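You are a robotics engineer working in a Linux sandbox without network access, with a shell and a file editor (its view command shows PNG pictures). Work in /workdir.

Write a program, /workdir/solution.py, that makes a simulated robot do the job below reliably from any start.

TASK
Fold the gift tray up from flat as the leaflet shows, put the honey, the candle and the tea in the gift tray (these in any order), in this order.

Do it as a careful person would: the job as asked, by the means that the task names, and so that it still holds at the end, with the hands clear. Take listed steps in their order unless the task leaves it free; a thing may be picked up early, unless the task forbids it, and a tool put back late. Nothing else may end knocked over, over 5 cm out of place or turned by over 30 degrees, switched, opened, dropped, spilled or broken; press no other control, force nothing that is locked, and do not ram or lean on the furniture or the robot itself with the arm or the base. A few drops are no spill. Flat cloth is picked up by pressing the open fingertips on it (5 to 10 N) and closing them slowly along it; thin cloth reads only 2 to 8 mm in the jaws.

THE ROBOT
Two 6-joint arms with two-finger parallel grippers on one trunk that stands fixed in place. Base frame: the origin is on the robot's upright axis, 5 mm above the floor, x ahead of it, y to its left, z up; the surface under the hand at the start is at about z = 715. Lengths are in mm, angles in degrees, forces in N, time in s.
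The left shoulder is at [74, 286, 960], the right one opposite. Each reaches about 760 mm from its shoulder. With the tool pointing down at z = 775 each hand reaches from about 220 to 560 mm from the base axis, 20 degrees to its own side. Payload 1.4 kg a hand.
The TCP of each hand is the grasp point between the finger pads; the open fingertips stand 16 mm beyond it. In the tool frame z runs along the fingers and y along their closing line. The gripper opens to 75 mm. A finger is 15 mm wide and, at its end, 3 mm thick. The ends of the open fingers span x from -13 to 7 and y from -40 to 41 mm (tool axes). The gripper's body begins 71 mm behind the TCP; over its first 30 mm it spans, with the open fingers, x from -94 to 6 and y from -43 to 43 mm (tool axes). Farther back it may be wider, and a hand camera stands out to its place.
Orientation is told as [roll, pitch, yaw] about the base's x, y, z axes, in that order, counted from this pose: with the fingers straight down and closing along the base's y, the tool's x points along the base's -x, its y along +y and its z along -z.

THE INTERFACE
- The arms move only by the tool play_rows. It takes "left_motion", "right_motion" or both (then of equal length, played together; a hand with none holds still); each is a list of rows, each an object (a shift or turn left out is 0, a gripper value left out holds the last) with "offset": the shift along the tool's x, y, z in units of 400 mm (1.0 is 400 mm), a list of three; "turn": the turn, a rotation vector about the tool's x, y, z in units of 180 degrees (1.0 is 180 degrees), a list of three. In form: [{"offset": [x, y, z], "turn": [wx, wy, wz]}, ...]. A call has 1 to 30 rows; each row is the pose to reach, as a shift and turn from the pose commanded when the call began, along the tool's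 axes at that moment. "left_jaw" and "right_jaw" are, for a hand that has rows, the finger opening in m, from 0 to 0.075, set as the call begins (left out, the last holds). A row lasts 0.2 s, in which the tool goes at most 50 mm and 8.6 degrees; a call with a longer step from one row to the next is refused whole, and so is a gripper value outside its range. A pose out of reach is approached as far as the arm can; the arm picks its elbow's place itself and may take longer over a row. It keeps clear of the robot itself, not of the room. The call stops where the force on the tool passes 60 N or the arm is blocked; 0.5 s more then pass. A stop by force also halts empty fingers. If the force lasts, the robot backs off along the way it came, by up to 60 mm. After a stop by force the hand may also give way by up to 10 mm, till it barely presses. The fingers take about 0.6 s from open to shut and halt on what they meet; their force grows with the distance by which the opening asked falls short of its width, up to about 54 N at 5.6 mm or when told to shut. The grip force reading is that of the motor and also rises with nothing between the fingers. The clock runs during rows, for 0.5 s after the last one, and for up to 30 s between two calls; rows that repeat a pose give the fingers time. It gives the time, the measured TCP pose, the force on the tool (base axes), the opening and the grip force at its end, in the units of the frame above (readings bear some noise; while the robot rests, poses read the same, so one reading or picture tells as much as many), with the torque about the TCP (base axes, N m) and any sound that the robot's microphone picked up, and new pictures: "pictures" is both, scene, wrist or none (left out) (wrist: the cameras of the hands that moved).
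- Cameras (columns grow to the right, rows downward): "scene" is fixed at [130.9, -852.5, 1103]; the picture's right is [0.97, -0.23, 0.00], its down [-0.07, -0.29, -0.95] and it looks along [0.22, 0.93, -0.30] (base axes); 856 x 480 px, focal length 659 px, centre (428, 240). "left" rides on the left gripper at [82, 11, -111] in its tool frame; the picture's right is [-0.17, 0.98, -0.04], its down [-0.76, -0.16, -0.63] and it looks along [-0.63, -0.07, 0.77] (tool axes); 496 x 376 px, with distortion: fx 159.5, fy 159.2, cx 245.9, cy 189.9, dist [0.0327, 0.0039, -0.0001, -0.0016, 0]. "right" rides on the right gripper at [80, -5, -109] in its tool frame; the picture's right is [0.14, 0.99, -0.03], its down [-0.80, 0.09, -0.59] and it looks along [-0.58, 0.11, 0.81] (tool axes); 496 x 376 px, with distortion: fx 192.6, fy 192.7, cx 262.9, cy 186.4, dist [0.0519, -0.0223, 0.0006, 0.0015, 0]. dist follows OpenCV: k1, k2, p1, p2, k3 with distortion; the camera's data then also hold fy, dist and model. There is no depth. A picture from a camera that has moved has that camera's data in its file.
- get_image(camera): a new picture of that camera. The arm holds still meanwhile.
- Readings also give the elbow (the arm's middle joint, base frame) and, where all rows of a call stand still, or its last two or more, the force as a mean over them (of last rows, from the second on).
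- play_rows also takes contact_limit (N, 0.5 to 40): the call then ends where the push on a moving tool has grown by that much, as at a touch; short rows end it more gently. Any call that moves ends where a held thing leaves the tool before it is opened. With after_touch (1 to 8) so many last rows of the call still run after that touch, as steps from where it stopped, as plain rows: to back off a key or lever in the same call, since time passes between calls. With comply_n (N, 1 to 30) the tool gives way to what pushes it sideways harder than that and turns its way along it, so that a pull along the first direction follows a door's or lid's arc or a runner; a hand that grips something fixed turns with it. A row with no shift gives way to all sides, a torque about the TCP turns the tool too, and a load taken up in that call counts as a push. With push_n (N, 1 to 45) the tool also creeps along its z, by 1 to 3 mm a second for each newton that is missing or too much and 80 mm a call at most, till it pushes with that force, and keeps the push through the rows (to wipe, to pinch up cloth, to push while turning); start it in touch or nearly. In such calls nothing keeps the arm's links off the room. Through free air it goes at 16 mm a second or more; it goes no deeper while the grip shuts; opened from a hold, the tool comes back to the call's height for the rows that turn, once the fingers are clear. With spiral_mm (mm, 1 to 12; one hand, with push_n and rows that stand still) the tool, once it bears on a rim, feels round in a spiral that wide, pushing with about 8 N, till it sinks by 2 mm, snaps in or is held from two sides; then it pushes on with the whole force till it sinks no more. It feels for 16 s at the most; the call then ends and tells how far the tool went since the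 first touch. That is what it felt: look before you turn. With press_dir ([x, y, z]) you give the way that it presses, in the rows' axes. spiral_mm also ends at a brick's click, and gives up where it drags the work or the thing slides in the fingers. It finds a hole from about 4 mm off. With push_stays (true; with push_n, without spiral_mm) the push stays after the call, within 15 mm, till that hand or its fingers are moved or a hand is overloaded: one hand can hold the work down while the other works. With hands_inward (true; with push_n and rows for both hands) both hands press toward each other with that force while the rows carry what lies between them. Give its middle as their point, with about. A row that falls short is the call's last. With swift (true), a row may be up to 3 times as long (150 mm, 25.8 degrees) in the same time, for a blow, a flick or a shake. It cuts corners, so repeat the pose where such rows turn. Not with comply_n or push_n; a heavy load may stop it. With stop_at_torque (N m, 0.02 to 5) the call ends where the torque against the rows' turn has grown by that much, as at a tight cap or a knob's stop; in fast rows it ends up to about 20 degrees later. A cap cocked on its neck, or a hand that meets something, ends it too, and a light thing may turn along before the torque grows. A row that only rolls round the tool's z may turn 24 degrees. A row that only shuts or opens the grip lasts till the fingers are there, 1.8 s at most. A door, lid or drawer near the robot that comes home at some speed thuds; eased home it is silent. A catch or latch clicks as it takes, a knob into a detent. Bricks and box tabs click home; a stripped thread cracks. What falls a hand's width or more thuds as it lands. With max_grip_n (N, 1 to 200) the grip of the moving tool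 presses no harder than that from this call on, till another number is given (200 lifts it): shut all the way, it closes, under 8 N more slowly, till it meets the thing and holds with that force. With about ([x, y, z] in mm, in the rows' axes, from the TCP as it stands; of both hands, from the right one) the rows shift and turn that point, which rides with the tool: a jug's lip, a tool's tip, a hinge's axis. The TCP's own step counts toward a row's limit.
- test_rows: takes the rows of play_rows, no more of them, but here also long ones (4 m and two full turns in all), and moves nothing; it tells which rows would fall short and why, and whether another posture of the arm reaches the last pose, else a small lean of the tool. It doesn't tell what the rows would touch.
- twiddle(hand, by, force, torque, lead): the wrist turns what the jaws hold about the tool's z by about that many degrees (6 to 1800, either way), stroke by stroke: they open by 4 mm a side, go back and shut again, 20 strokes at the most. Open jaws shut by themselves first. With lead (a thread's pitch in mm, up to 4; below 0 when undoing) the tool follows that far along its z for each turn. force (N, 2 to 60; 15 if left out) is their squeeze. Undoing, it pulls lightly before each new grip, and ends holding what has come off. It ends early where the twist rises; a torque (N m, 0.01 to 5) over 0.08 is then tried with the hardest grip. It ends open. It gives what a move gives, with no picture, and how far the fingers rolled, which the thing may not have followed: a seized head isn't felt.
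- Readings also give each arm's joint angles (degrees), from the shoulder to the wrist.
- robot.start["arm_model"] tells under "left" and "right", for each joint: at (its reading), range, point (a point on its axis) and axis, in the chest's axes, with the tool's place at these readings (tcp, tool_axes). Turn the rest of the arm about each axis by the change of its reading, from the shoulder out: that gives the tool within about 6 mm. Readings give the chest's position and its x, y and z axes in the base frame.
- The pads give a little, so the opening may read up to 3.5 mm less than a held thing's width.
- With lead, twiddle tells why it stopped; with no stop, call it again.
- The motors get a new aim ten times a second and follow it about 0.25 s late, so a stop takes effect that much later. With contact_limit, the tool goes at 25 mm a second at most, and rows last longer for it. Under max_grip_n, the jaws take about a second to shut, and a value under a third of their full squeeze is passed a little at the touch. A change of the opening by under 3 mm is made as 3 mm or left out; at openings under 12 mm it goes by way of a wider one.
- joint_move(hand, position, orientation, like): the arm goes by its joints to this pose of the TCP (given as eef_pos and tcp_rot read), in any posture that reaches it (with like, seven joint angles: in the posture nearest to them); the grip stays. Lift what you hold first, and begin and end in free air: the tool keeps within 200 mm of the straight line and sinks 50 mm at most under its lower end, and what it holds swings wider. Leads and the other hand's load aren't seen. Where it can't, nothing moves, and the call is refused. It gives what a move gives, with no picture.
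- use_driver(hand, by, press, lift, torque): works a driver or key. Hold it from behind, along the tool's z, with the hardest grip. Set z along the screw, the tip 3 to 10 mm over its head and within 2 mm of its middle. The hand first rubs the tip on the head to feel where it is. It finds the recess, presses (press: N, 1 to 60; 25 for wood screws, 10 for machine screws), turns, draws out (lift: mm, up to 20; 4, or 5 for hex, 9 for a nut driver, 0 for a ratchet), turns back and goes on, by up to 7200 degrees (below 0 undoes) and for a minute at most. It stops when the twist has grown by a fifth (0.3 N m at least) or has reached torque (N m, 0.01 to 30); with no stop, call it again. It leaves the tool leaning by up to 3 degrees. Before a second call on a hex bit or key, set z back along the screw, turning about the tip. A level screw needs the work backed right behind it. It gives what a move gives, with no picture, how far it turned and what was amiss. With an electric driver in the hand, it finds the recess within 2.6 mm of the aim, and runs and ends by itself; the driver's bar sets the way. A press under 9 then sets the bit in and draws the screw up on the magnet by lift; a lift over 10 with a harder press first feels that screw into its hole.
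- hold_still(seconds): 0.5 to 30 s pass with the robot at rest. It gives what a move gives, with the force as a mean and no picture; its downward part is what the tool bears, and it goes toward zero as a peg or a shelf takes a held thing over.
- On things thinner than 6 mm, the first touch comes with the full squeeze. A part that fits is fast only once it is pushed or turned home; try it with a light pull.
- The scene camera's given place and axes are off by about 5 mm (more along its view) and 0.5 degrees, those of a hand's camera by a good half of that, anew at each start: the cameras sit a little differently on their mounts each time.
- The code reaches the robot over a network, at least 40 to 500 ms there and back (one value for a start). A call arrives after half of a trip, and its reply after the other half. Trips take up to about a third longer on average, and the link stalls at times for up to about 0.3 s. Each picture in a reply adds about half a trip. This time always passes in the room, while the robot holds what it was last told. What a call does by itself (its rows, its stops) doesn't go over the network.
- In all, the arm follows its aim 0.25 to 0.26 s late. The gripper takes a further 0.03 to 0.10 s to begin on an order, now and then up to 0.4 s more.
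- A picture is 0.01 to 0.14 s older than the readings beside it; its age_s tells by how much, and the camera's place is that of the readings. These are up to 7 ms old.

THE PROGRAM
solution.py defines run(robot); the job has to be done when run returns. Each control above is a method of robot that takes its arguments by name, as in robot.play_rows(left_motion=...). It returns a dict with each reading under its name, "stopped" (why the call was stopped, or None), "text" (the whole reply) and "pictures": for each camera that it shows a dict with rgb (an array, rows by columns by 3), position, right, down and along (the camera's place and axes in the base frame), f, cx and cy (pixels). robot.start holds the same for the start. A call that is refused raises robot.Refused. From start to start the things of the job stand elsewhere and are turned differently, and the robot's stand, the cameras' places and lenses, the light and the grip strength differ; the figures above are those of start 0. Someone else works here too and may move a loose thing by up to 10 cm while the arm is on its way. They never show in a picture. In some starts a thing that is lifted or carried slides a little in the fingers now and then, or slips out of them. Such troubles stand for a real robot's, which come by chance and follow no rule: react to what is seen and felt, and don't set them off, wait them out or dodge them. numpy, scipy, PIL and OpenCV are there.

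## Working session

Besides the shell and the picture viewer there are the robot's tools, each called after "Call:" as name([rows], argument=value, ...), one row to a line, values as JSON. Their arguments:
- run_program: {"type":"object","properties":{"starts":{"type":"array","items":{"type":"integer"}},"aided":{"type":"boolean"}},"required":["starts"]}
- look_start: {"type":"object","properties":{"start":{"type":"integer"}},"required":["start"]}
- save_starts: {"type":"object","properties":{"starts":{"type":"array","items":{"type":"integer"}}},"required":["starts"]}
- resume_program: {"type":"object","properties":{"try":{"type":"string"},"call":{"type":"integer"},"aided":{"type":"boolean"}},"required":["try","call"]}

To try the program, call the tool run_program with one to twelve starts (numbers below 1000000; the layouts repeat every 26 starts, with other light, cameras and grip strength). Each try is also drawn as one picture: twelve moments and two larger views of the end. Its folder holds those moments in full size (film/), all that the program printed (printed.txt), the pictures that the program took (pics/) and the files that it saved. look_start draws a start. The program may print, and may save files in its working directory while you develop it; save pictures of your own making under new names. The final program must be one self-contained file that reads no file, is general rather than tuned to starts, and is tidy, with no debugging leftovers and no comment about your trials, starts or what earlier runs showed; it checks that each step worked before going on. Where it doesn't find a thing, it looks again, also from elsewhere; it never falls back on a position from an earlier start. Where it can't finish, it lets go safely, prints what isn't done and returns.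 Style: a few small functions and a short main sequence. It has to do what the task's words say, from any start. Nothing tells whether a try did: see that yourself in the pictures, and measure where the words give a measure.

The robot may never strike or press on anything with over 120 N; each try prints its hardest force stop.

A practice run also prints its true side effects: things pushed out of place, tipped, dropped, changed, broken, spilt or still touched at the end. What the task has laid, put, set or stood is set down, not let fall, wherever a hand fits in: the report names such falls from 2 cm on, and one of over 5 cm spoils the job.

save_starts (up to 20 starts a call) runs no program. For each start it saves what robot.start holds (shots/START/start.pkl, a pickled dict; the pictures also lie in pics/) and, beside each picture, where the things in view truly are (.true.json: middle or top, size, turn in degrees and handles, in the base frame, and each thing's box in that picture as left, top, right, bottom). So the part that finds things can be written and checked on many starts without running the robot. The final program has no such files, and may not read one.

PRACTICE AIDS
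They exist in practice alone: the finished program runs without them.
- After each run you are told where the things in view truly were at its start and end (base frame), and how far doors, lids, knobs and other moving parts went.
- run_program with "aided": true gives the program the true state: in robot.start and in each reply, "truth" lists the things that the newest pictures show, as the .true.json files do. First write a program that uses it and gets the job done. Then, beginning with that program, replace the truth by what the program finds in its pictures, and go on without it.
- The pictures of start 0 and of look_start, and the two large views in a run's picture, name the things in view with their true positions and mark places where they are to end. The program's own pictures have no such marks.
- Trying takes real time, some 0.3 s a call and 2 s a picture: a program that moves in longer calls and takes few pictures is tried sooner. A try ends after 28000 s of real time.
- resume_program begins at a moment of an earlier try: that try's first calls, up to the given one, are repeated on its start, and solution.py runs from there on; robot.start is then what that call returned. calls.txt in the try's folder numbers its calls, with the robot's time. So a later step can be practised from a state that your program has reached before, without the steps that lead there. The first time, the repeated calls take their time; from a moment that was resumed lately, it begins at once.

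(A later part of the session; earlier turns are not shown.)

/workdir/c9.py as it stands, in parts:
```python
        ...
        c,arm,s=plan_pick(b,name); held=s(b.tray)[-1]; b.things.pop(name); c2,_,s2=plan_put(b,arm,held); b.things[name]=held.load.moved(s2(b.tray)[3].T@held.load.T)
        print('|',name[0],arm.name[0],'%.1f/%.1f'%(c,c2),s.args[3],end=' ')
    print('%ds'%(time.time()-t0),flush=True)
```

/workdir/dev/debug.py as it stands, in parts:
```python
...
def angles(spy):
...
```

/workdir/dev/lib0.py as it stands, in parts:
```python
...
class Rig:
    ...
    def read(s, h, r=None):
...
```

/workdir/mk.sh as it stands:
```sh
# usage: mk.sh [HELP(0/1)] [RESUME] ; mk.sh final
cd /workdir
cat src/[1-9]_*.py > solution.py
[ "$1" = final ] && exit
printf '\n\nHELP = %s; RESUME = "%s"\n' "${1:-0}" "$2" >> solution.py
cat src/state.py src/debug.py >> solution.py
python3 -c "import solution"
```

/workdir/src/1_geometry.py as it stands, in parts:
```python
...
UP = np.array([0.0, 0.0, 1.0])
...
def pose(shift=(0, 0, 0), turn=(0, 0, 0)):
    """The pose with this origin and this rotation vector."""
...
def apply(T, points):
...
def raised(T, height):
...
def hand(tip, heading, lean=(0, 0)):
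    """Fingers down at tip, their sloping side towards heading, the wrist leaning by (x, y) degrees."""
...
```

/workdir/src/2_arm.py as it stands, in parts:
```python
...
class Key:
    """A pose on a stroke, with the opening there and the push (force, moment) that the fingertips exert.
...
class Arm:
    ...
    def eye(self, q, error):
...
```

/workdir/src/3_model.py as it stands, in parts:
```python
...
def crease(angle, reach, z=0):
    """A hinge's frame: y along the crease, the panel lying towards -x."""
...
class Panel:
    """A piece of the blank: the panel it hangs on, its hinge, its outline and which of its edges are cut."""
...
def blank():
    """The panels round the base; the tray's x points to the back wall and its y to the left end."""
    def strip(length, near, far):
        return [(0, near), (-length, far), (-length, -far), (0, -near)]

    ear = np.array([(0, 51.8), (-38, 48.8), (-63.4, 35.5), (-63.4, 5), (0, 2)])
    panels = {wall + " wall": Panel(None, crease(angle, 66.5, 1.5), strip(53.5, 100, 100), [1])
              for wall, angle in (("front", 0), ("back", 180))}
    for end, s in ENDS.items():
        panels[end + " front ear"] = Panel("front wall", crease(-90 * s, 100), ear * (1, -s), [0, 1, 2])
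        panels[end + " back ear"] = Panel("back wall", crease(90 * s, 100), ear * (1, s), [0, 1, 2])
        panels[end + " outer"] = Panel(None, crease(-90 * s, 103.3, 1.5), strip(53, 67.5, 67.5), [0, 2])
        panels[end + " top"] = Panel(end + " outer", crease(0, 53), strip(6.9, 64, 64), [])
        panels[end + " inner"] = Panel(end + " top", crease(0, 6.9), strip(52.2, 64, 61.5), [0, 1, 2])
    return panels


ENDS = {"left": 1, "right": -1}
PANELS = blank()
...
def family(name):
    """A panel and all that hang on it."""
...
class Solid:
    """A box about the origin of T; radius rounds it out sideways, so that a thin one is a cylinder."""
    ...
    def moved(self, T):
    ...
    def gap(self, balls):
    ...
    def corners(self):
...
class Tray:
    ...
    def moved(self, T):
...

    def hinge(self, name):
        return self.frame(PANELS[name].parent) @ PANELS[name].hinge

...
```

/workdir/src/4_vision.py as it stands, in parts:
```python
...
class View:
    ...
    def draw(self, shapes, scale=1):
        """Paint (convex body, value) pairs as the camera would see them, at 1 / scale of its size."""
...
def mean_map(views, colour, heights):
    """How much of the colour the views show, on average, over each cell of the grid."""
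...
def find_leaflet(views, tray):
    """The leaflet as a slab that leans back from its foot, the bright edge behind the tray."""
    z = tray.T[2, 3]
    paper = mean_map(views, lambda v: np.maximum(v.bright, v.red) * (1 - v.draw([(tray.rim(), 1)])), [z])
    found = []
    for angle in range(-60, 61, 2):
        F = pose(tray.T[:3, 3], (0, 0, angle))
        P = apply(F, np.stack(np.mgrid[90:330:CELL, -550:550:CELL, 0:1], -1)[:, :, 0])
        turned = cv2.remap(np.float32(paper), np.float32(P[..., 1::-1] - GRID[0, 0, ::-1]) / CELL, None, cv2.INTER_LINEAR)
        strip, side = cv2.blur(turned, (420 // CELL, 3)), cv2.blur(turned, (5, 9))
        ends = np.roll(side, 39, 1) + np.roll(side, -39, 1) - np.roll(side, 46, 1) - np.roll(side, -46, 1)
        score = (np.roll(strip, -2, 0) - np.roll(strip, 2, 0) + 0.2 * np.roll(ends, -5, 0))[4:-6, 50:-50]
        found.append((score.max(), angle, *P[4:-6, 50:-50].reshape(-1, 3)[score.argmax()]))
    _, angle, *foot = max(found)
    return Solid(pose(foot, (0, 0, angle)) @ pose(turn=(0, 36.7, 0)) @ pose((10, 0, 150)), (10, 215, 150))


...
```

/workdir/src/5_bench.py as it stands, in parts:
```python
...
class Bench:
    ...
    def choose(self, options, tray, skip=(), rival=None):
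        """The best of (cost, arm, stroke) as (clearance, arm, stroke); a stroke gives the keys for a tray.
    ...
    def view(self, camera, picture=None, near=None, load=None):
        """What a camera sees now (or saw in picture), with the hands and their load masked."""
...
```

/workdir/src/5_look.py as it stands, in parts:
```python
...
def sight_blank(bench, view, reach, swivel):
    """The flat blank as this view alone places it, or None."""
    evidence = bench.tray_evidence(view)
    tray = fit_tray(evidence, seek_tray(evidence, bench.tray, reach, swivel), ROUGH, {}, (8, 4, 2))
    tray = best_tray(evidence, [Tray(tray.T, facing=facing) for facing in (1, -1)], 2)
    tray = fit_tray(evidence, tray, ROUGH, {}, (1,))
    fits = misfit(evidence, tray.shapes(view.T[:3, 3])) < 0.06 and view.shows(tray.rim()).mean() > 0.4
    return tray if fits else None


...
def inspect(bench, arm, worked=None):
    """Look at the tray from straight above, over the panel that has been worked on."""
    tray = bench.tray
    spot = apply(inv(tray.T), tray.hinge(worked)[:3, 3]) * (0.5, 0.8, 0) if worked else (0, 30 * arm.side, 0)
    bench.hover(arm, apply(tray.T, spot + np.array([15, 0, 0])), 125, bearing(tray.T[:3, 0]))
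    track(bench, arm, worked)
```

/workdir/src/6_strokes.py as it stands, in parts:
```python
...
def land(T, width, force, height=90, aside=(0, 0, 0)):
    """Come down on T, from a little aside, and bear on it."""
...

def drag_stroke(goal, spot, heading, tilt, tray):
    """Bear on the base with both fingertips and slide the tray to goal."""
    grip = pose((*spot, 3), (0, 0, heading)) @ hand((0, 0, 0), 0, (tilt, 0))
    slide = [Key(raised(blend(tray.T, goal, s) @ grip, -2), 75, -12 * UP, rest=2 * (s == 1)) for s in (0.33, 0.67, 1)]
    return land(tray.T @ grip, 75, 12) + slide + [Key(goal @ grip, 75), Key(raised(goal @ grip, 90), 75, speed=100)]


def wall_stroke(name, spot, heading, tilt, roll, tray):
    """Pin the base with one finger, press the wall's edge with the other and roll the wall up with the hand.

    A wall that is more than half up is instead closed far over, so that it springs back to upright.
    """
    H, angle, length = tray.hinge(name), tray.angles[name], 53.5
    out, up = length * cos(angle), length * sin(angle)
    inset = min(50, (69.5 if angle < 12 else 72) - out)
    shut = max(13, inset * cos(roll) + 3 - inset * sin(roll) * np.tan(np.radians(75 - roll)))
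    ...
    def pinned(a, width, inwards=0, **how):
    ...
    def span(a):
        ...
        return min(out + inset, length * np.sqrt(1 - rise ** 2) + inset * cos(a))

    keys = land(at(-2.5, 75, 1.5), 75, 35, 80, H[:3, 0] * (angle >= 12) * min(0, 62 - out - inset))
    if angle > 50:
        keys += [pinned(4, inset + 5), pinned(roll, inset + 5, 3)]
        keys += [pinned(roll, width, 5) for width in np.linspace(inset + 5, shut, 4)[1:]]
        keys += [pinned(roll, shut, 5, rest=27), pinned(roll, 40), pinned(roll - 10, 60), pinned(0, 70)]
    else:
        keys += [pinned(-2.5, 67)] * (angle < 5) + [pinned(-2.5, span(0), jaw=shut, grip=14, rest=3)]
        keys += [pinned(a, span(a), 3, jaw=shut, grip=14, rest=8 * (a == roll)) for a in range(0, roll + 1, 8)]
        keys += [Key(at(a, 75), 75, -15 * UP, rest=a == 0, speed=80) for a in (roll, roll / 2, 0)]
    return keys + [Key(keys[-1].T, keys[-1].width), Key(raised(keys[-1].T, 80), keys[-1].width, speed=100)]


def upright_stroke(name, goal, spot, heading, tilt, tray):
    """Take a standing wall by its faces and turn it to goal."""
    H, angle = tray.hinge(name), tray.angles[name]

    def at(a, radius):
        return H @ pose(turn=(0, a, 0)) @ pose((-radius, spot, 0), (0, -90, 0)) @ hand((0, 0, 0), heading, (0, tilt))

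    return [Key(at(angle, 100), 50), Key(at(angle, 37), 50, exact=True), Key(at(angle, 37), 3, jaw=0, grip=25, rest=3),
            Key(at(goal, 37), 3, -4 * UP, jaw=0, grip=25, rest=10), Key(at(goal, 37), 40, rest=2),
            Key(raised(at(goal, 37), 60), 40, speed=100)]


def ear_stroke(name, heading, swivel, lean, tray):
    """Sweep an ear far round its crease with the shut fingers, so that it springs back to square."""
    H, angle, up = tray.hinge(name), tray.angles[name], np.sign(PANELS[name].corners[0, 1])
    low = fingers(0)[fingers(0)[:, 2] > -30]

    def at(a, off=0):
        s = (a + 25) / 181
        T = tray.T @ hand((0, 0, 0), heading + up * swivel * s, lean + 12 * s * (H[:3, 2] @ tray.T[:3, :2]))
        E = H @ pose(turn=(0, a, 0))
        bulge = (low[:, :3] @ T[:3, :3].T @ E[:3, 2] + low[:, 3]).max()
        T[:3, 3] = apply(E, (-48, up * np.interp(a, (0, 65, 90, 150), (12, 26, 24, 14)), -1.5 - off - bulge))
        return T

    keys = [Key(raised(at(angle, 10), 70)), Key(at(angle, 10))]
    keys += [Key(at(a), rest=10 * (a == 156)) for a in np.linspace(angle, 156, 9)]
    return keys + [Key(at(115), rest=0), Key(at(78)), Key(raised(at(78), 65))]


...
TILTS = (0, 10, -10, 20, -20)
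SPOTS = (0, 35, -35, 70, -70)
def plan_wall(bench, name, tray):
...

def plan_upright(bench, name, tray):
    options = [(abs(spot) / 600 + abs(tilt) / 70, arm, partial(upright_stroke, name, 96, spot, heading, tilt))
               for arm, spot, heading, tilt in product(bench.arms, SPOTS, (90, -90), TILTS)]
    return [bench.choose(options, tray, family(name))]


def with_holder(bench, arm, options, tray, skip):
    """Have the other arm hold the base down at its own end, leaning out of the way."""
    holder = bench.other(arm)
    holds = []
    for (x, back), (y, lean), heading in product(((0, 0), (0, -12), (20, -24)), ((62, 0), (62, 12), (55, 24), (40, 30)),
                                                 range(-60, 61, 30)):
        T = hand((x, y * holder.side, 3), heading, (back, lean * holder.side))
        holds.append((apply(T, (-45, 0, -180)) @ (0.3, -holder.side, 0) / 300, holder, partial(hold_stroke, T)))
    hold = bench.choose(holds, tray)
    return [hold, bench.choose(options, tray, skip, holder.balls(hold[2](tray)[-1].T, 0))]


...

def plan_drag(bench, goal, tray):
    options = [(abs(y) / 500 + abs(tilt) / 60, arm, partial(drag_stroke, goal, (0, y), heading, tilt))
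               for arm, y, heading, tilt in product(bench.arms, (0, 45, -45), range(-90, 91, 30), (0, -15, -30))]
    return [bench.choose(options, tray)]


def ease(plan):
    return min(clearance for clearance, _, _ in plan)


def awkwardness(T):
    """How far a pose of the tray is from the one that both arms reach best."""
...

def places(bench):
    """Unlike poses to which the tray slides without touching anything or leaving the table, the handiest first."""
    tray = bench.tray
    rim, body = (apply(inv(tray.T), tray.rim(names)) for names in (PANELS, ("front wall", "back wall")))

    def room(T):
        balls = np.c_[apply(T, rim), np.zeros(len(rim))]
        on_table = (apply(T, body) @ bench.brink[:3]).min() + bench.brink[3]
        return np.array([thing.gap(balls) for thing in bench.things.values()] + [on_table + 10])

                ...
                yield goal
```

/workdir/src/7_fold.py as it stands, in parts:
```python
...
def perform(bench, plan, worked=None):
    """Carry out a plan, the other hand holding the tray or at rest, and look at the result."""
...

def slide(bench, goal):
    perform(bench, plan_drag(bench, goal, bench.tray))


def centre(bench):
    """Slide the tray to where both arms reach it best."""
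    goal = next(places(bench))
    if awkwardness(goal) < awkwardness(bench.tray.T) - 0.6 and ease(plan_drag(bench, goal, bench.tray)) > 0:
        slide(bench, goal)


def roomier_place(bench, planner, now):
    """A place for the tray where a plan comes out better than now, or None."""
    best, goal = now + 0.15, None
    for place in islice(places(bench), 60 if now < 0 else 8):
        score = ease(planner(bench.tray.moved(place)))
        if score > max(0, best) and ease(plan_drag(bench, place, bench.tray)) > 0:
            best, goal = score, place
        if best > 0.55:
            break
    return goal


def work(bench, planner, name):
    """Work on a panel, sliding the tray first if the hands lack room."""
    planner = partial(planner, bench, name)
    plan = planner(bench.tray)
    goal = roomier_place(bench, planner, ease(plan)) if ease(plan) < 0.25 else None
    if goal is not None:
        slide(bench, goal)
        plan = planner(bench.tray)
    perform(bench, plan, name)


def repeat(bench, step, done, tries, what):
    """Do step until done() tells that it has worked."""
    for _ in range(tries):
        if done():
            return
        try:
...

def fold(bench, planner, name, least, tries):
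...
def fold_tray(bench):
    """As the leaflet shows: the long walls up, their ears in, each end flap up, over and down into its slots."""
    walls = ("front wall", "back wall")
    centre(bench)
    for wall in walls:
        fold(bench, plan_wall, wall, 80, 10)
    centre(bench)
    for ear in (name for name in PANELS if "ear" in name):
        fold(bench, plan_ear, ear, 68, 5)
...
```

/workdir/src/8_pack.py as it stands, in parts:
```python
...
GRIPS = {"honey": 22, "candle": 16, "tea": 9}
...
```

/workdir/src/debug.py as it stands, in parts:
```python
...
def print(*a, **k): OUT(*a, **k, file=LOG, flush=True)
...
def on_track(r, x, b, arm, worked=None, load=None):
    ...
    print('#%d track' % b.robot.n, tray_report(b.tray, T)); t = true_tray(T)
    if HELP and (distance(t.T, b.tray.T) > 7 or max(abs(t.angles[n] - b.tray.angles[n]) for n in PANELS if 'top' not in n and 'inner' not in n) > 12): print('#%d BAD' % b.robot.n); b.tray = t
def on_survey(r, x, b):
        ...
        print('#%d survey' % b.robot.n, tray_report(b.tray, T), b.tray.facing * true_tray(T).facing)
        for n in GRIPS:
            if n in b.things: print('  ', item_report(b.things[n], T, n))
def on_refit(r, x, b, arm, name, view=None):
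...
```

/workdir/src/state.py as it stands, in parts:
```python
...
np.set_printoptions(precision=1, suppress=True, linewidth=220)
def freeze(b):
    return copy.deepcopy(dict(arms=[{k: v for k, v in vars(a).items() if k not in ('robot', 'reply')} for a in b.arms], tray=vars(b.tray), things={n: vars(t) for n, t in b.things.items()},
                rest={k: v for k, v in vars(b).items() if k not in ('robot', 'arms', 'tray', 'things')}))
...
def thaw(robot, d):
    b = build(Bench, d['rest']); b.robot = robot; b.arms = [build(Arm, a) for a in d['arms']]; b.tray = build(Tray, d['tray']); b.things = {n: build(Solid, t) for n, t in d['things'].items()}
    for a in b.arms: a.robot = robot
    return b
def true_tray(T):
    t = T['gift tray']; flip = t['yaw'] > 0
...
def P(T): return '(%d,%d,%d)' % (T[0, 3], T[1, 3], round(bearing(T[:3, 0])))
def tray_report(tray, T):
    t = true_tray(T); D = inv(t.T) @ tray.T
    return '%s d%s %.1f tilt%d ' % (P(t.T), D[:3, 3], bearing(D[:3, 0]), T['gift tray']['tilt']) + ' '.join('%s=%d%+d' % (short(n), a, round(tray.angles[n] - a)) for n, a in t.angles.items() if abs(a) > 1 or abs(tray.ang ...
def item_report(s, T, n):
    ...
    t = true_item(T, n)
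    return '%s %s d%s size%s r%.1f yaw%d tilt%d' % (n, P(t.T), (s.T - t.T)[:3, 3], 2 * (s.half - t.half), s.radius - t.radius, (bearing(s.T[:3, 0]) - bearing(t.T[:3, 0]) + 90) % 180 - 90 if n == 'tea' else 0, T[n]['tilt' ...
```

View /workdir/m1.png

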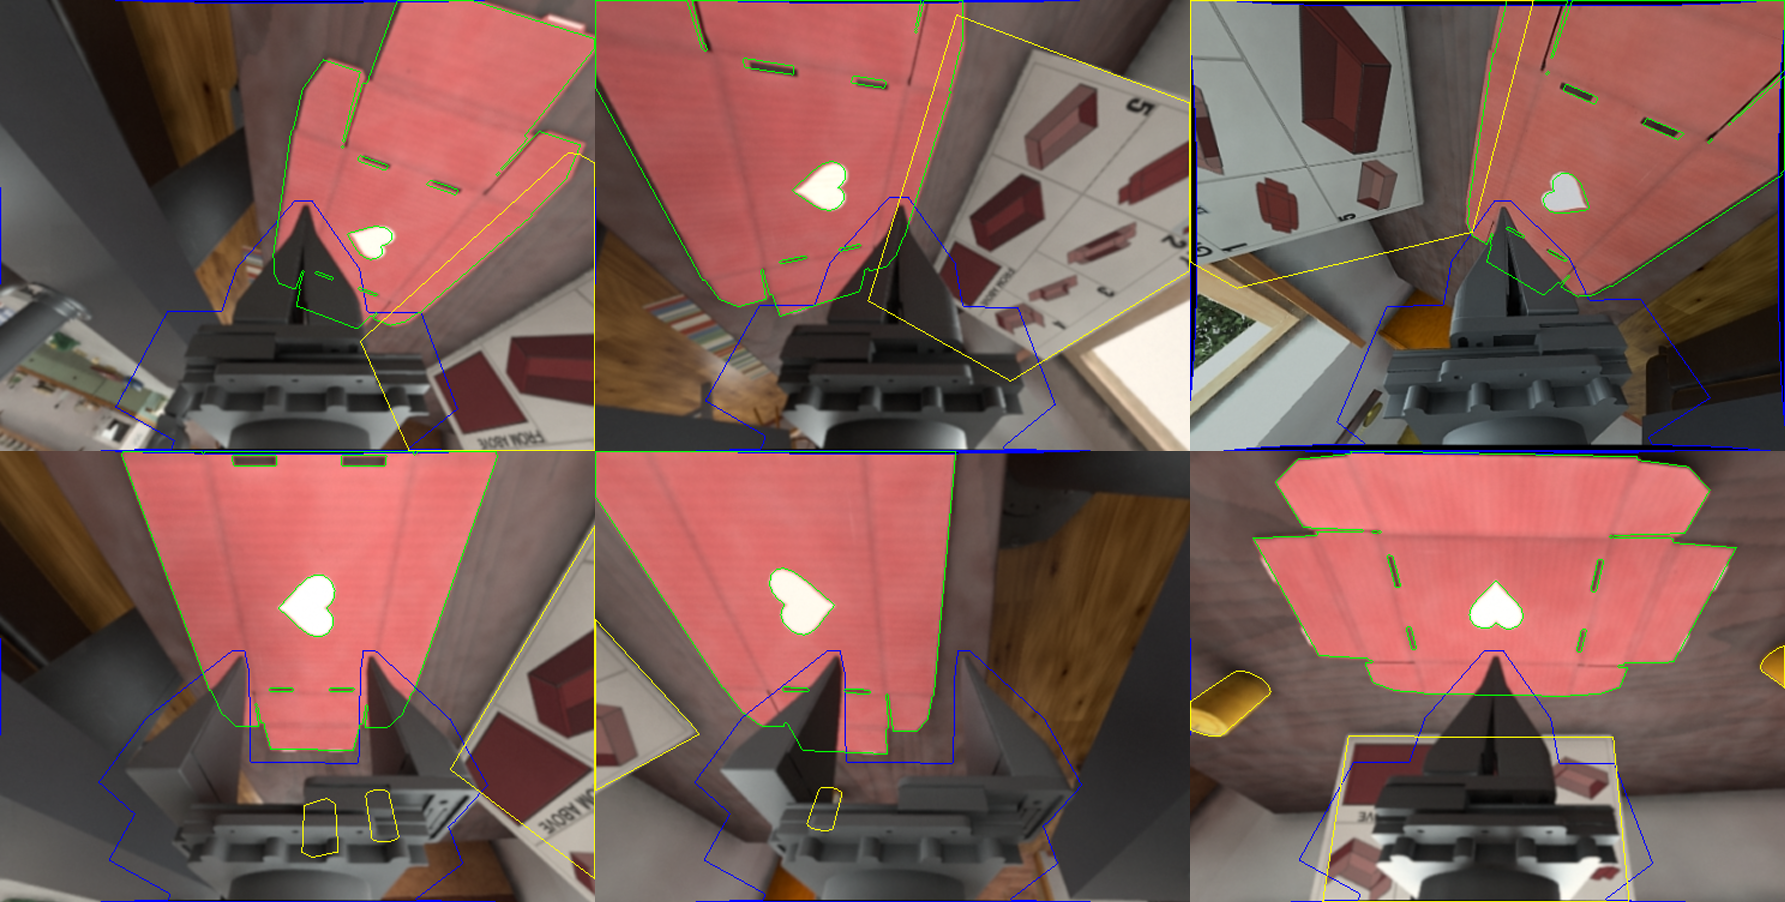

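```bash
cd /workdir && cat > ed.py <<'E'
def sub(f, old, new, count=1):
    f='/workdir/src/'+f; s=open(f).read()
    assert old in s, (f, old[:60])
    open(f,'w').write(s.replace(old,new) if count==0 else s.replace(old,new,count))
def cut(f, start, end, new):
    f='/workdir/src/'+f; s=open(f).read(); a=s.index(start); b=s.index(end,a) if end else len(s)
    open(f,'w').write(s[:a]+new+s[b:])
E
python3 - <<'E'
from ed import *
sub('4_vision.py','''    z = tray.T[2, 3]
    paper = mean_map(views, lambda v: np.maximum(v.bright, v.red) * (1 - v.draw([(tray.rim(), 1)])), [z])''','''    card = [(Solid(tray.T, (120, 215, 0), 35).corners(), 1)]
    paper = mean_map(views, lambda view: view.bright + view.red * (1 - view.draw(card)), [tray.T[2, 3]])''')
sub('5_look.py','.mean() > 0.4','.mean() > 0.2')
sub('5_look.py','apply(tray.T, spot + np.array([15, 0, 0])), 125,','apply(tray.T, spot), 130,')
sub('6_strokes.py','''        keys += [pinned(-2.5, 67)] * (angle < 5) + [pinned(-2.5, span(0), jaw=shut, grip=14, rest=3)]''','''        keys += [pinned(-2.5, 67)] if angle < 5 else []
        keys += [pinned(-2.5, span(0), jaw=shut, grip=14, rest=3)]''')
cut('6_strokes.py','def drag_stroke','def wall_stroke','''def drag_stroke(route, spot, heading, tilt, tray):
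    """Bear on the base and drag the tray along the route; this shifts it but cannot turn it."""
    grip, way = hand((0, spot, 3), heading, (tilt, 0)), (route[-1] - tray.T)[:3, 3]
    slide = [Key(T @ grip, 0, 2.5 * way / norm(way) - 7 * UP, rest=0) for T in route]
    return land(tray.T @ grip, 0, 6) + slide + [Key(slide[-1].T, rest=3), Key(raised(slide[-1].T, 90), speed=100)]


''')
cut('6_strokes.py','def upright_stroke','def ear_stroke','''def grip_stroke(name, goal, route, spot, heading, tilt, tray):
    """Take a standing wall by its faces, move the tray along the route with it and turn the wall to goal."""
    def at(T, angle, radius=37):
        wall = T @ PANELS[name].hinge @ pose(turn=(0, angle, 0))
        return wall @ pose((-radius, spot, 0), (0, -90, 0)) @ hand((0, 0, 0), heading, (0, tilt))

    now, shut = tray.angles[name], dict(jaw=0, grip=25)
    first, last = at(tray.T, now), at([tray.T, *route][-1], goal)
    keys = [Key(at(tray.T, now, 100), 45), Key(first, 45, exact=True), Key(first, 3, rest=3, **shut)]
    keys += [Key(at(T, now), 3, rest=0, **shut) for T in route]
    keys += [Key(last, 3, **shut) if route else Key(last, 3, -4 * UP, rest=10, **shut)]
    return keys + [Key(last, 40, rest=2), Key(raised(last, 60), 40, speed=100)]


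''')
cut('6_strokes.py','def plan_upright','def with_holder','''def grips(bench, name, goal, route):
    return [(abs(spot) / 600 + abs(tilt) / 70, arm, partial(grip_stroke, name, goal, route, spot, heading, tilt))
            for arm, spot, heading, tilt in product(bench.arms, SPOTS, (90, -90), TILTS)]


def plan_upright(bench, name, tray):
    return [bench.choose(grips(bench, name, 96, []), tray, family(name))]


''')
cut('6_strokes.py','def plan_drag','def ease','''def plan_move(bench, route, tray):
    """Move the tray by a standing wall, or else by dragging it."""
    if tray.standing():
        return max(([bench.choose(grips(bench, wall, tray.angles[wall], route), tray, PANELS)]
                    for wall in tray.standing()), key=ease)
    options = [(abs(spot) / 200 + abs(tilt) / 60, arm, partial(drag_stroke, route, spot, heading, tilt))
               for arm, spot, heading, tilt in product(bench.arms, (0, 40, -40), range(-90, 91, 30), (0, -15, -30))]
    return [bench.choose(options, tray)]


''')
cut('6_strokes.py','def places',None,'''def routes(bench):
    """Ways to unlike poses on which the tray touches nothing and stays on the table, the handiest first."""
    tray = bench.tray
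    rim, body = (apply(inv(tray.T), tray.rim(names)) for names in (PANELS, WALLS))

    def room(T):
        balls = np.c_[apply(T, rim), np.zeros(len(rim))]
        on_table = (apply(T, body) @ bench.brink[:3]).min() + bench.brink[3]
        return np.array([thing.gap(balls) for thing in bench.things.values()] + [on_table + 18])

    needed = np.minimum(room(tray.T) - 2, 18)
    moves = sorted(product((-15, 0, 15), (-20, 0, 20), (-6, 0, 6) if tray.standing() else (0,)), key=np.count_nonzero)
    found, seen = [((0, 0, 0), [tray.T])], {(0, 0, 0)}
    for (x, y, a), route in found:
        for cell in [(x + dx, y + dy, a + da) for dx, dy, da in moves]:
            if cell not in seen and abs(cell[0]) <= 135 and abs(cell[1]) <= 180 and abs(cell[2]) <= 54:
                seen.add(cell)
                T = pose((*cell[:2], 0)) @ tray.T @ pose(turn=(0, 0, cell[2]))
                if (room(T) >= needed).all():
                    found.append((cell, route + [T]))
    given = []
    for cell, route in sorted(found, key=lambda f: awkwardness(f[1][-1]) + norm(f[0][:2]) / 150):
        if all((np.abs(np.subtract(cell, other)) > (20, 25, 7)).any() for other in given):
            given.append(cell)
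            yield route


''')
sub('3_model.py','ENDS = {','WALLS = ("front wall", "back wall")\nENDS = {')
sub('3_model.py','''{wall + " wall": Panel(None, crease(angle, 66.5, 1.5), strip(53.5, 100, 100), [1])
              for wall, angle in (("front", 0), ("back", 180))}''','''{wall: Panel(None, crease(angle, 66.5, 1.5), strip(53.5, 100, 100), [1]) for wall, angle in zip(WALLS, (0, 180))}''')
sub('3_model.py','    def hinge(self','''    def standing(self):
        return [wall for wall in WALLS if self.angles[wall] > 62]

    def hinge(self''')
cut('7_fold.py','def slide','def repeat','''def centre(bench):
    """Move the tray to where both arms reach it best."""
    for route in islice(routes(bench), 4):
        if awkwardness(route[-1]) < awkwardness(bench.tray.T) - 0.6:
            plan = plan_move(bench, route, bench.tray)
            if ease(plan) > 0.2:
                return perform(bench, plan)


def plan_room(bench, planner, now):
    """A move of the tray after which a plan comes out with more ease than now, or None."""
    best, choice = max(0, now + 0.15), None
    for route in islice(routes(bench), 80 if now < 0 else 10):
        score = ease(planner(bench.tray.moved(route[-1])))
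        if score > best:
            move = plan_move(bench, route, bench.tray)
            if ease(move) > 0:
                best, choice = score, move
        if best > 0.55:
            break
    return choice


def work(bench, planner, name):
    """Work on a panel, moving the tray first if the hands lack room."""
    planner = partial(planner, bench, name)
    plan = planner(bench.tray)
    move = plan_room(bench, planner, ease(plan)) if ease(plan) < 0.25 else None
    if move:
        perform(bench, move)
        plan = planner(bench.tray)
    perform(bench, plan, name)


''')
cut('7_fold.py','    walls = ("front','    for ear in','''    for wall in sorted(WALLS, key=lambda wall: -ease(plan_wall(bench, wall, bench.tray))):
        fold(bench, plan_wall, wall, 80, 10)
        with suppress(Setback):
            centre(bench)
''')
sub('7_fold.py','in walls','in WALLS')
# debug: gauge
sub('state.py',"""    t = true_tray(T); D = inv(t.T) @ tray.T""","""    t = true_tray(T); D = inv(GAUGE @ t.T) @ tray.T""")
sub('state.py',"(s.T - t.T)[:3, 3]","(s.T - GAUGE @ t.T)[:3, 3]")
sub('state.py',"def freeze(b):\n","GAUGE = np.eye(4)\ndef freeze(b):\n    b.gauge = GAUGE\n")
sub('state.py',"    for a in b.arms: a.robot = robot\n","    for a in b.arms: a.robot = robot\n    GAUGE[:] = getattr(b, 'gauge', np.eye(4))\n")
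sub('debug.py',"t = true_tray(T)\n","t = true_tray(T); t.T = GAUGE @ t.T\n")
sub('debug.py',"b.tray.T) > 7","b.tray.T) > 10")
sub('debug.py',"        for n in GRIPS:\n","        GAUGE[:3, 3] = (b.tray.T - true_tray(T).T)[:3, 3]\n        for n in GRIPS:\n")
s=open('c9.py').read()
a=s.index('def slide'); b=s.index('    e=ease')
s=s[:a]+'''def perform(b,plan,name=None):
    if name is None:
        s=plan[0][2]; goal=s.args[2 if s.func is grip_stroke else 0][-1]; print(s.func.__name__[0]+'>'+P(goal),'%.1f'%ease(plan) if ease(plan)<.9 else '',end=' '); b.tray=b.tray.moved(goal); return
'''+s[b:]
s=s.replace("print('|',name[0],arm.name[0],'%.1f/%.1f'%(c,c2),s.args[3],end=' ')","min(c,c2)<.5 and print('|',name[0],arm.name[0],'%.1f/%.1f'%(c,c2),s.args[3],end=' ')")
open('c9.py','w').write(s)
E
sh mk.sh 1
export OMP_NUM_THREADS=1 OPENBLAS_NUM_THREADS=1; timeout 560 python3 c9.py "range(0,26,2)" > map1.txt 2>&1 & timeout 560 python3 c9.py "range(1,26,2)" > map2.txt 2>&1; wait; cat map1.txt map2.txt
```

```text
0 (276,-35,5) Traceback (most recent call last):
  File "/workdir/c9.py", line 20, in <module>
    print(i,P(b.tray.T),end=' '); fold_tray(b)
                                  ~~~~~~~~~^^^
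  File "/workdir/src/7_fold.py", line 94, in fold_tray
    fold(bench, plan_wall, wall, 80, 10)
    ~~~~^^^^^^^^^^^^^^^^^^^^^^^^^^^^^^^^
  File "/workdir/src/7_fold.py", line 78, in fold
    repeat(bench, partial(work, bench, planner, name), lambda: bench.tray.angles[name] >= least, tries, "fold the " + name)
    ~~~~~~^^^^^^^^^^^^^^^^^^^^^^^^^^^^^^^^^^^^^^^^^^^^^^^^^^^^^^^^^^^^^^^^^^^^^^^^^^^^^^^^^^^^^^^^^^^^^^^^^^^^^^^^^^^^^^^^^
  File "/workdir/src/7_fold.py", line 69, in repeat
    bench.recover()
    ~~~~~~~~~~~~~^^
  File "/workdir/src/5_bench.py", line 93, in recover
    arm.let_go(self.tray.T[2, 3] + 110)
    ~~~~~~~~~~^^^^^^^^^^^^^^^^^^^^^^^^^
  File "/workdir/src/2_arm.py", line 99, in let_go
    self.follow([Key(raised(T, rise * max(0, height - T[2, 3])), self.width + 12 * (1 - rise))])
    ~~~~~~~~~~~^^^^^^^^^^^^^^^^^^^^^^^^^^^^^^^^^^^^^^^^^^^^^^^^^^^^^^^^^^^^^^^^^^^^^^^^^^^^^^^^^
  File "/workdir/src/2_arm.py", line 187, in follow
    self.play(track, key.jaw, key.grip)
    ~~~~~~~~~^^^^^^^^^^^^^^^^^^^^^^^^^^
  File "/workdir/src/2_arm.py", line 170, in play
    self.note(self.robot.play_rows(**call))
              ^^^^^^^^^^^^^^^^^^^^
AttributeError: 'Fake' object has no attribute 'play_rows'
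1 (331,6,-36) Traceback (most recent call last):
  File "/workdir/c9.py", line 20, in <module>
    print(i,P(b.tray.T),end=' '); fold_tray(b)
                                  ~~~~~~~~~^^^
  File "/workdir/src/7_fold.py", line 94, in fold_tray
    fold(bench, plan_wall, wall, 80, 10)
    ~~~~^^^^^^^^^^^^^^^^^^^^^^^^^^^^^^^^
  File "/workdir/src/7_fold.py", line 78, in fold
    repeat(bench, partial(work, bench, planner, name), lambda: bench.tray.angles[name] >= least, tries, "fold the " + name)
    ~~~~~~^^^^^^^^^^^^^^^^^^^^^^^^^^^^^^^^^^^^^^^^^^^^^^^^^^^^^^^^^^^^^^^^^^^^^^^^^^^^^^^^^^^^^^^^^^^^^^^^^^^^^^^^^^^^^^^^^
  File "/workdir/src/7_fold.py", line 69, in repeat
    bench.recover()
    ~~~~~~~~~~~~~^^
  File "/workdir/src/5_bench.py", line 93, in recover
    arm.let_go(self.tray.T[2, 3] + 110)
    ~~~~~~~~~~^^^^^^^^^^^^^^^^^^^^^^^^^
  File "/workdir/src/2_arm.py", line 99, in let_go
    self.follow([Key(raised(T, rise * max(0, height - T[2, 3])), self.width + 12 * (1 - rise))])
    ~~~~~~~~~~~^^^^^^^^^^^^^^^^^^^^^^^^^^^^^^^^^^^^^^^^^^^^^^^^^^^^^^^^^^^^^^^^^^^^^^^^^^^^^^^^^
  File "/workdir/src/2_arm.py", line 187, in follow
    self.play(track, key.jaw, key.grip)
    ~~~~~~~~~^^^^^^^^^^^^^^^^^^^^^^^^^^
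  File "/workdir/src/2_arm.py", line 170, in play
    self.note(self.robot.play_rows(**call))
              ^^^^^^^^^^^^^^^^^^^^
AttributeError: 'Fake' object has no attribute 'play_rows'
```

```bash
cd /workdir && ls && wc -l src/*.py && cat mk.sh && cat src/1_geometry.py src/2_arm.py
```

```text
b4.py
b5.py
c1.py
c2.py
c3.py
c4.py
c5.py
c6.py
c7.py
c8.py
c9.py
cal.pkl
d1.py
dev
ed.py
env.py
env2.py
log.txt
m1.png
m2.png
map1.txt
map2.txt
mk.sh
montage.py
old
pics
runs
shots
solution.py
src
start0
starts.pkl
tr.py
   84 src/1_geometry.py
  202 src/2_arm.py
  123 src/3_model.py
  220 src/4_vision.py
  134 src/5_bench.py
  129 src/5_look.py
  230 src/6_strokes.py
  105 src/7_fold.py
  105 src/8_pack.py
   20 src/9_main.py
   69 src/debug.py
   32 src/state.py
 1453 total
# usage: mk.sh [HELP(0/1)] [RESUME] ; mk.sh final
cd /workdir
cat src/[1-9]_*.py > solution.py
[ "$1" = final ] && exit
printf '\n\nHELP = %s; RESUME = "%s"\n' "${1:-0}" "$2" >> solution.py
cat src/state.py src/debug.py >> solution.py
python3 -c "import solution"
"""Fold the gift tray up from flat, then stand the honey, the candle and the tea in it.

Lengths are in mm, angles in degrees and forces in N. A pose is a 4 x 4 matrix in the base frame.
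"""
from contextlib import suppress
from functools import partial
from itertools import islice, product

import cv2
import numpy as np
from numpy.linalg import inv, norm
from scipy.optimize import least_squares
from scipy.spatial.transform import Rotation


class Setback(Exception):
    """A step did not go as planned: look again and try it anew."""


class GivenUp(Exception):
    """A step has failed too often."""


# ---------------------------------------------------------------- geometry

UP = np.array([0.0, 0.0, 1.0])
FINGERS_DOWN = np.diag([-1.0, 1.0, -1.0])


def sin(angle):
    return np.sin(np.radians(angle))


def cos(angle):
    return np.cos(np.radians(angle))


def bearing(v):
    return np.degrees(np.arctan2(v[1], v[0]))


def pose(shift=(0, 0, 0), turn=(0, 0, 0)):
    """The pose with this origin and this rotation vector."""
    T = np.eye(4)
    T[:3, :3], T[:3, 3] = cv2.Rodrigues(np.radians(np.array(turn, float)))[0], shift
    return T


def twist(x):
    return pose(x[:3], x[3:6])


def rotvec(T):
    return np.degrees(Rotation.from_matrix(T[:3, :3]).as_rotvec())


def apply(T, points):
    return np.asarray(points, float) @ T[:3, :3].T + T[:3, 3]


def raised(T, height):
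    return pose((0, 0, height)) @ T


def distance(A, B):
    return norm(A[:3, 3] - B[:3, 3])


def blend(A, B, s):
    step = inv(A) @ B
    return A @ pose(s * step[:3, 3], s * rotvec(step))


def steps(A, B, mm, degrees):
    return max(1, int(np.ceil(max(distance(A, B) / mm, norm(rotvec(inv(A) @ B)) / degrees))))


def hand(tip, heading, lean=(0, 0)):
    """Fingers down at tip, their sloping side towards heading, the wrist leaning by (x, y) degrees."""
    T = pose(tip, (-lean[1], lean[0], 0)) @ pose(turn=(0, 0, heading))
    T[:3, :3] = T[:3, :3] @ FINGERS_DOWN
    return T


# ---------------------------------------------------------------- the arms

JOINTS = [0, 1, 3, 4, 5, 6]
STIFFNESS = np.radians([80e3, 80e3, 80e3, 40e3, 10e3, 10e3])  # of the motors, N mm a degree
FLEX = np.array([0.12, 0.11, 0.09, 0.1, 0.37, 0.45]) / 1000  # beyond the motors, degrees a N mm
TIP = pose((1, 0, 16))
# Balls that fill a finger (x, z, radius) and the palm, wrist and camera (x, y, z, radius), from the fingertips.
FINGER = np.array([(4, -2, 2), (3, -14, 2.5), (3, -28, 3.3), (0, -42, 6), (-3, -56, 9), (-6, -70, 12), (-5, -2, 2),
                   (-15, -14, 2.5), (-26, -28, 3.3), (-36, -42, 5), (-50, -56, 6), (-70, -68, 7), (-88, -74, 7)])
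PALM = np.array([(x, y, -92, 12) for x in (-85, -58, -32, -5) for y in (-31, 0, 31)]
                + [(-45, 0, z, 31) for z in (-130, -158, -186)] + [(50, 0, -118, 10), (95, 0, -132, 22)])


def forward(side, q):
    """The TCP's pose, the joints' axes and a point on each of them."""
    links = [((60, 300 * side, 960), (0, 0, -side)), ((20.1, 0, 0), (0, 1, 0)), ((0, 0, 264), (0, 1, 0)),
             ((-60, 0, 245), (0, 1, 0)), ((0, 0, 74.4), (-side, 0, 0)), ((0, 0, 0), (0, 0, -side))]
    T, axes, points = np.eye(4), [], []
    for (offset, axis), angle in zip(links, q - np.array([0, 0, 0, 0, 90, 0])):
        T = T @ pose(offset, np.multiply(axis, angle))
        axes.append(T[:3, :3] @ axis)
        points.append(T[:3, 3])
    return T @ pose((44, 0, 166)), np.array(axes), np.array(points)


def inverse(side, T):
    """The joint angles for a pose of the TCP; out of reach, the elbow comes out straight."""
    wrist = apply(T, (-44, 0, -166)) - (60, 300 * side, 960)
    R = pose(turn=(0, 0, -bearing(wrist))) @ T
    pitch = bearing((R[2, 2], R[0, 2])) % 360
    r, z = norm(wrist[:2]) - 20.1 - 74.4 * sin(pitch), wrist[2] - 74.4 * cos(pitch)
    upper, fore = 264, np.hypot(60, 245)
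    bend = np.degrees(np.arccos(np.clip((r * r + z * z - upper ** 2 - fore ** 2) / (2 * upper * fore), -1, 1)))
    shoulder = bearing((z, r)) - bearing((upper + fore * cos(bend), fore * sin(bend)))
    elbow = bend + bearing((245, 60))
    return np.array([-side * bearing(wrist), shoulder, elbow, pitch - shoulder - elbow,
                     90 + side * bearing((norm(R[1, :2]), R[1, 2])), -side * bearing((R[1, 1], R[1, 0]))])


def fingers(width):
    x, z, r = FINGER.T
    return np.vstack([np.c_[x, side * (width / 2 + r), z, r] for side in (1, -1)])


class Key:
    """A pose on a stroke, with the opening there and the push (force, moment) that the fingertips exert.

    jaw is the opening asked for, if less than width. With rest=0 the move flows on into the next key.
    load is the item in the jaws, placed from the fingertips.
    """

    def __init__(self, T, width=0, push=(0, 0, 0), jaw=None, grip=200, rest=1, speed=60, exact=False, load=None):
        self.T, self.width, self.push, self.load = T, width, np.r_[push, 0.0, 0.0, 0.0][:6], load
        self.jaw, self.grip = width if jaw is None else jaw, grip
        self.rest, self.speed, self.exact = rest, speed, exact


class Arm:
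    """One soft arm: takes true fingertip poses and allows for its joints' errors, sag and friction."""

    def __init__(self, robot, name):
        self.robot, self.name, self.side = robot, name, 1 if name == "left" else -1
        self.foot = pose((60, 300 * self.side, 920))
        self.limits = np.array(robot.start["arm_model"][name]["range"])[JOINTS]
        self.limits[2, 0] = 25
        self.error = np.zeros(18)  # of the joints' zeros, the foot's pose and the camera's pose
        self.clicks, self.adrift = 0, True
        self.note(robot.start)
        self.take_up()
        self.mount = inv(self.reading @ TIP) @ camera_pose(robot.start["pictures"][name])

    def note(self, reply):
        turn = Rotation.from_euler("xyz", reply[self.name + "_tcp_rot"], degrees=True).as_rotvec()
        self.reading = pose(reply[self.name + "_eef_pos"], np.degrees(turn)) @ hand((0, 0, 0), 0)
        self.q = inverse(self.side, self.reading)
        self.width = reply[self.name + "_gripper_width"]
        self.clicks += reply.get("text", "").count("click")
        self.reply = reply

    def take_up(self):
        """Take the pose that is read for the one commanded."""
        self.sent, self.goal, self.motor = self.reading, self.q, self.q
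        self.sense, self.trim, self.push = np.zeros(6), np.zeros(6), np.zeros(6)

    def anchor(self):
        """In free air, command the pose that is read, so that later rows start from a known pose."""
        reply = self.robot.joint_move(hand=self.name, position=self.reply[self.name + "_eef_pos"],
                                      orientation=self.reply[self.name + "_tcp_rot"],
                                      like=self.reply[self.name + "_joint angles"])
        self.take_up()
        self.note(reply)
        self.adrift = False

    def let_go(self, height):
        """Open a little and rise straight up to this height, from wherever a stop has left the hand."""
        for rise in (0, 1):
            with suppress(Setback):
                T = self.target()
                self.follow([Key(raised(T, rise * max(0, height - T[2, 3])), self.width + 12 * (1 - rise))])
        self.anchor()

    def torque(self, q, push, point=TIP):
        T, axes, points = forward(self.side, q)
        return np.cross(axes, (T @ point)[:3, 3] - points) @ push[:3] + axes @ push[3:]

    def sag(self, q):
        return FLEX * self.torque(q, np.array([0, 0, -15, 0, 0, 0]), pose((-35, 0, -130)))

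    def stance(self, error):
        return self.foot @ twist(error[6:12]) @ inv(self.foot)

    def tip(self, q, error=None):
        """Where the fingertips truly are when the joints read q."""
        error = self.error if error is None else error
        return self.stance(error) @ forward(self.side, q + error[:6] + self.sag(q))[0] @ TIP

    def eye(self, q, error):
        return self.tip(q, error) @ self.mount @ twist(error[12:])

    def posture(self, T):
        """The true joint angles with the fingertips at T."""
        return inverse(self.side, inv(self.stance(self.error)) @ T @ inv(TIP))

    def joints(self, T):
        q = self.posture(T) - self.error[:6]
        return q - self.sag(q)

    def margin(self, T):
        q = self.posture(T) - self.error[:6]
        return min((q - self.limits[:, 0]).min(), (self.limits[:, 1] - q).min())

    def target(self):
        return self.tip(self.goal)

    def here(self):
        return self.tip(self.q - FLEX * self.torque(self.q, self.push))

    def balls(self, T, width, load=None):
        """Balls that fill the fingers, palm, wrist, camera, wrist motor and forearm, in that order, and the load."""
        _, axes, points = forward(self.side, self.posture(T))
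        body = np.vstack([fingers(width), PALM])
        body[:, :3] = apply(T, body[:, :3])
        motor = [(*(points[4] + self.side * axes[4] * s), 31) for s in (40, 72)]
        forearm = [(*p, 38) for p in np.linspace(points[3], points[2], 6)]
        return np.vstack([body, motor, forearm] + [(*p, 0) for p in (apply(T, load.corners()) if load else [])])

    def command(self, q, push):
        """The TCP pose to ask for, so that the joints come to rest at q under this push."""
        torque = self.torque(q, push)
        motor = q + FLEX * torque
        self.sense = np.clip(self.sense + (motor - self.motor) / 0.1, -1, 1)
        self.goal, self.push, self.motor = q, push, motor
        points = forward(self.side, q)[2]
        friction = np.array([0.4, norm((points[4] - points[1])[:2]) / 300, 0.8, 0.7, 0.62, 0.62])
        return forward(self.side, motor + self.sense * friction + self.trim + torque / STIFFNESS)[0]

    def play(self, track, jaw=None, grip=None):
        """Go through a list of (joint angles, push), one row or more for each."""
        poses = [self.sent]
        for q, push in track:
            A, B = poses[-1], self.command(q, push)
            n = steps(A, B, 48, 8.3)
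            poses += [blend(A, B, (i + 1) / n) for i in range(n)]
        for i in range(1, len(poses), 30):
            shifts = inv(self.sent) @ np.array(poses[i:i + 30])
            call = {self.name + "_motion": [{"offset": (T[:3, 3] / 400).tolist(), "turn": (rotvec(T) / 180).tolist()}
                                            for T in shifts]}
            if jaw is not None:
                call.update({self.name + "_jaw": float(np.clip(jaw, 0, 75)) / 1000, "max_grip_n": grip})
            self.note(self.robot.play_rows(**call))
            self.sent = poses[i:i + 30][-1]
            if self.reply["stopped"] or "out of reach" in self.reply["text"]:
                self.take_up()
                self.adrift = True
                raise Setback(self.reply["stopped"] or "the %s arm fell short of a pose" % self.name)

    def follow(self, keys):
        """Move through the keys in straight lines."""
        track, T, push = [], self.target(), self.push
        for key in keys:
            n = steps(T, key.T, key.speed / 5, min(key.speed / 12, 7))
            for i in range(1, n + key.rest + 1):
                share = min(1, i / min(3, n + key.rest))
                track.append((self.joints(blend(T, key.T, min(1, i / n))), push + share * (key.push - push)))
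            T, push = key.T, key.push
            if key.rest:
                self.play(track, key.jaw, key.grip)
                track = []
            if key.exact:
                self.settle()

    def settle(self):
        """Work off what friction has left between the goal and the reading."""
        for _ in range(3):
            if distance(self.here(), self.target()) > 1.2:
                miss = self.motor - self.q
                short = miss * self.sense > 0
                self.trim = np.clip(self.trim + np.where(short, miss, 0), -1, 1)
                self.sense = np.where(~short & (np.abs(miss) > 0.1), 0.8 * np.sign(miss), self.sense)
                self.play([(self.goal, self.push)] * 2)
```

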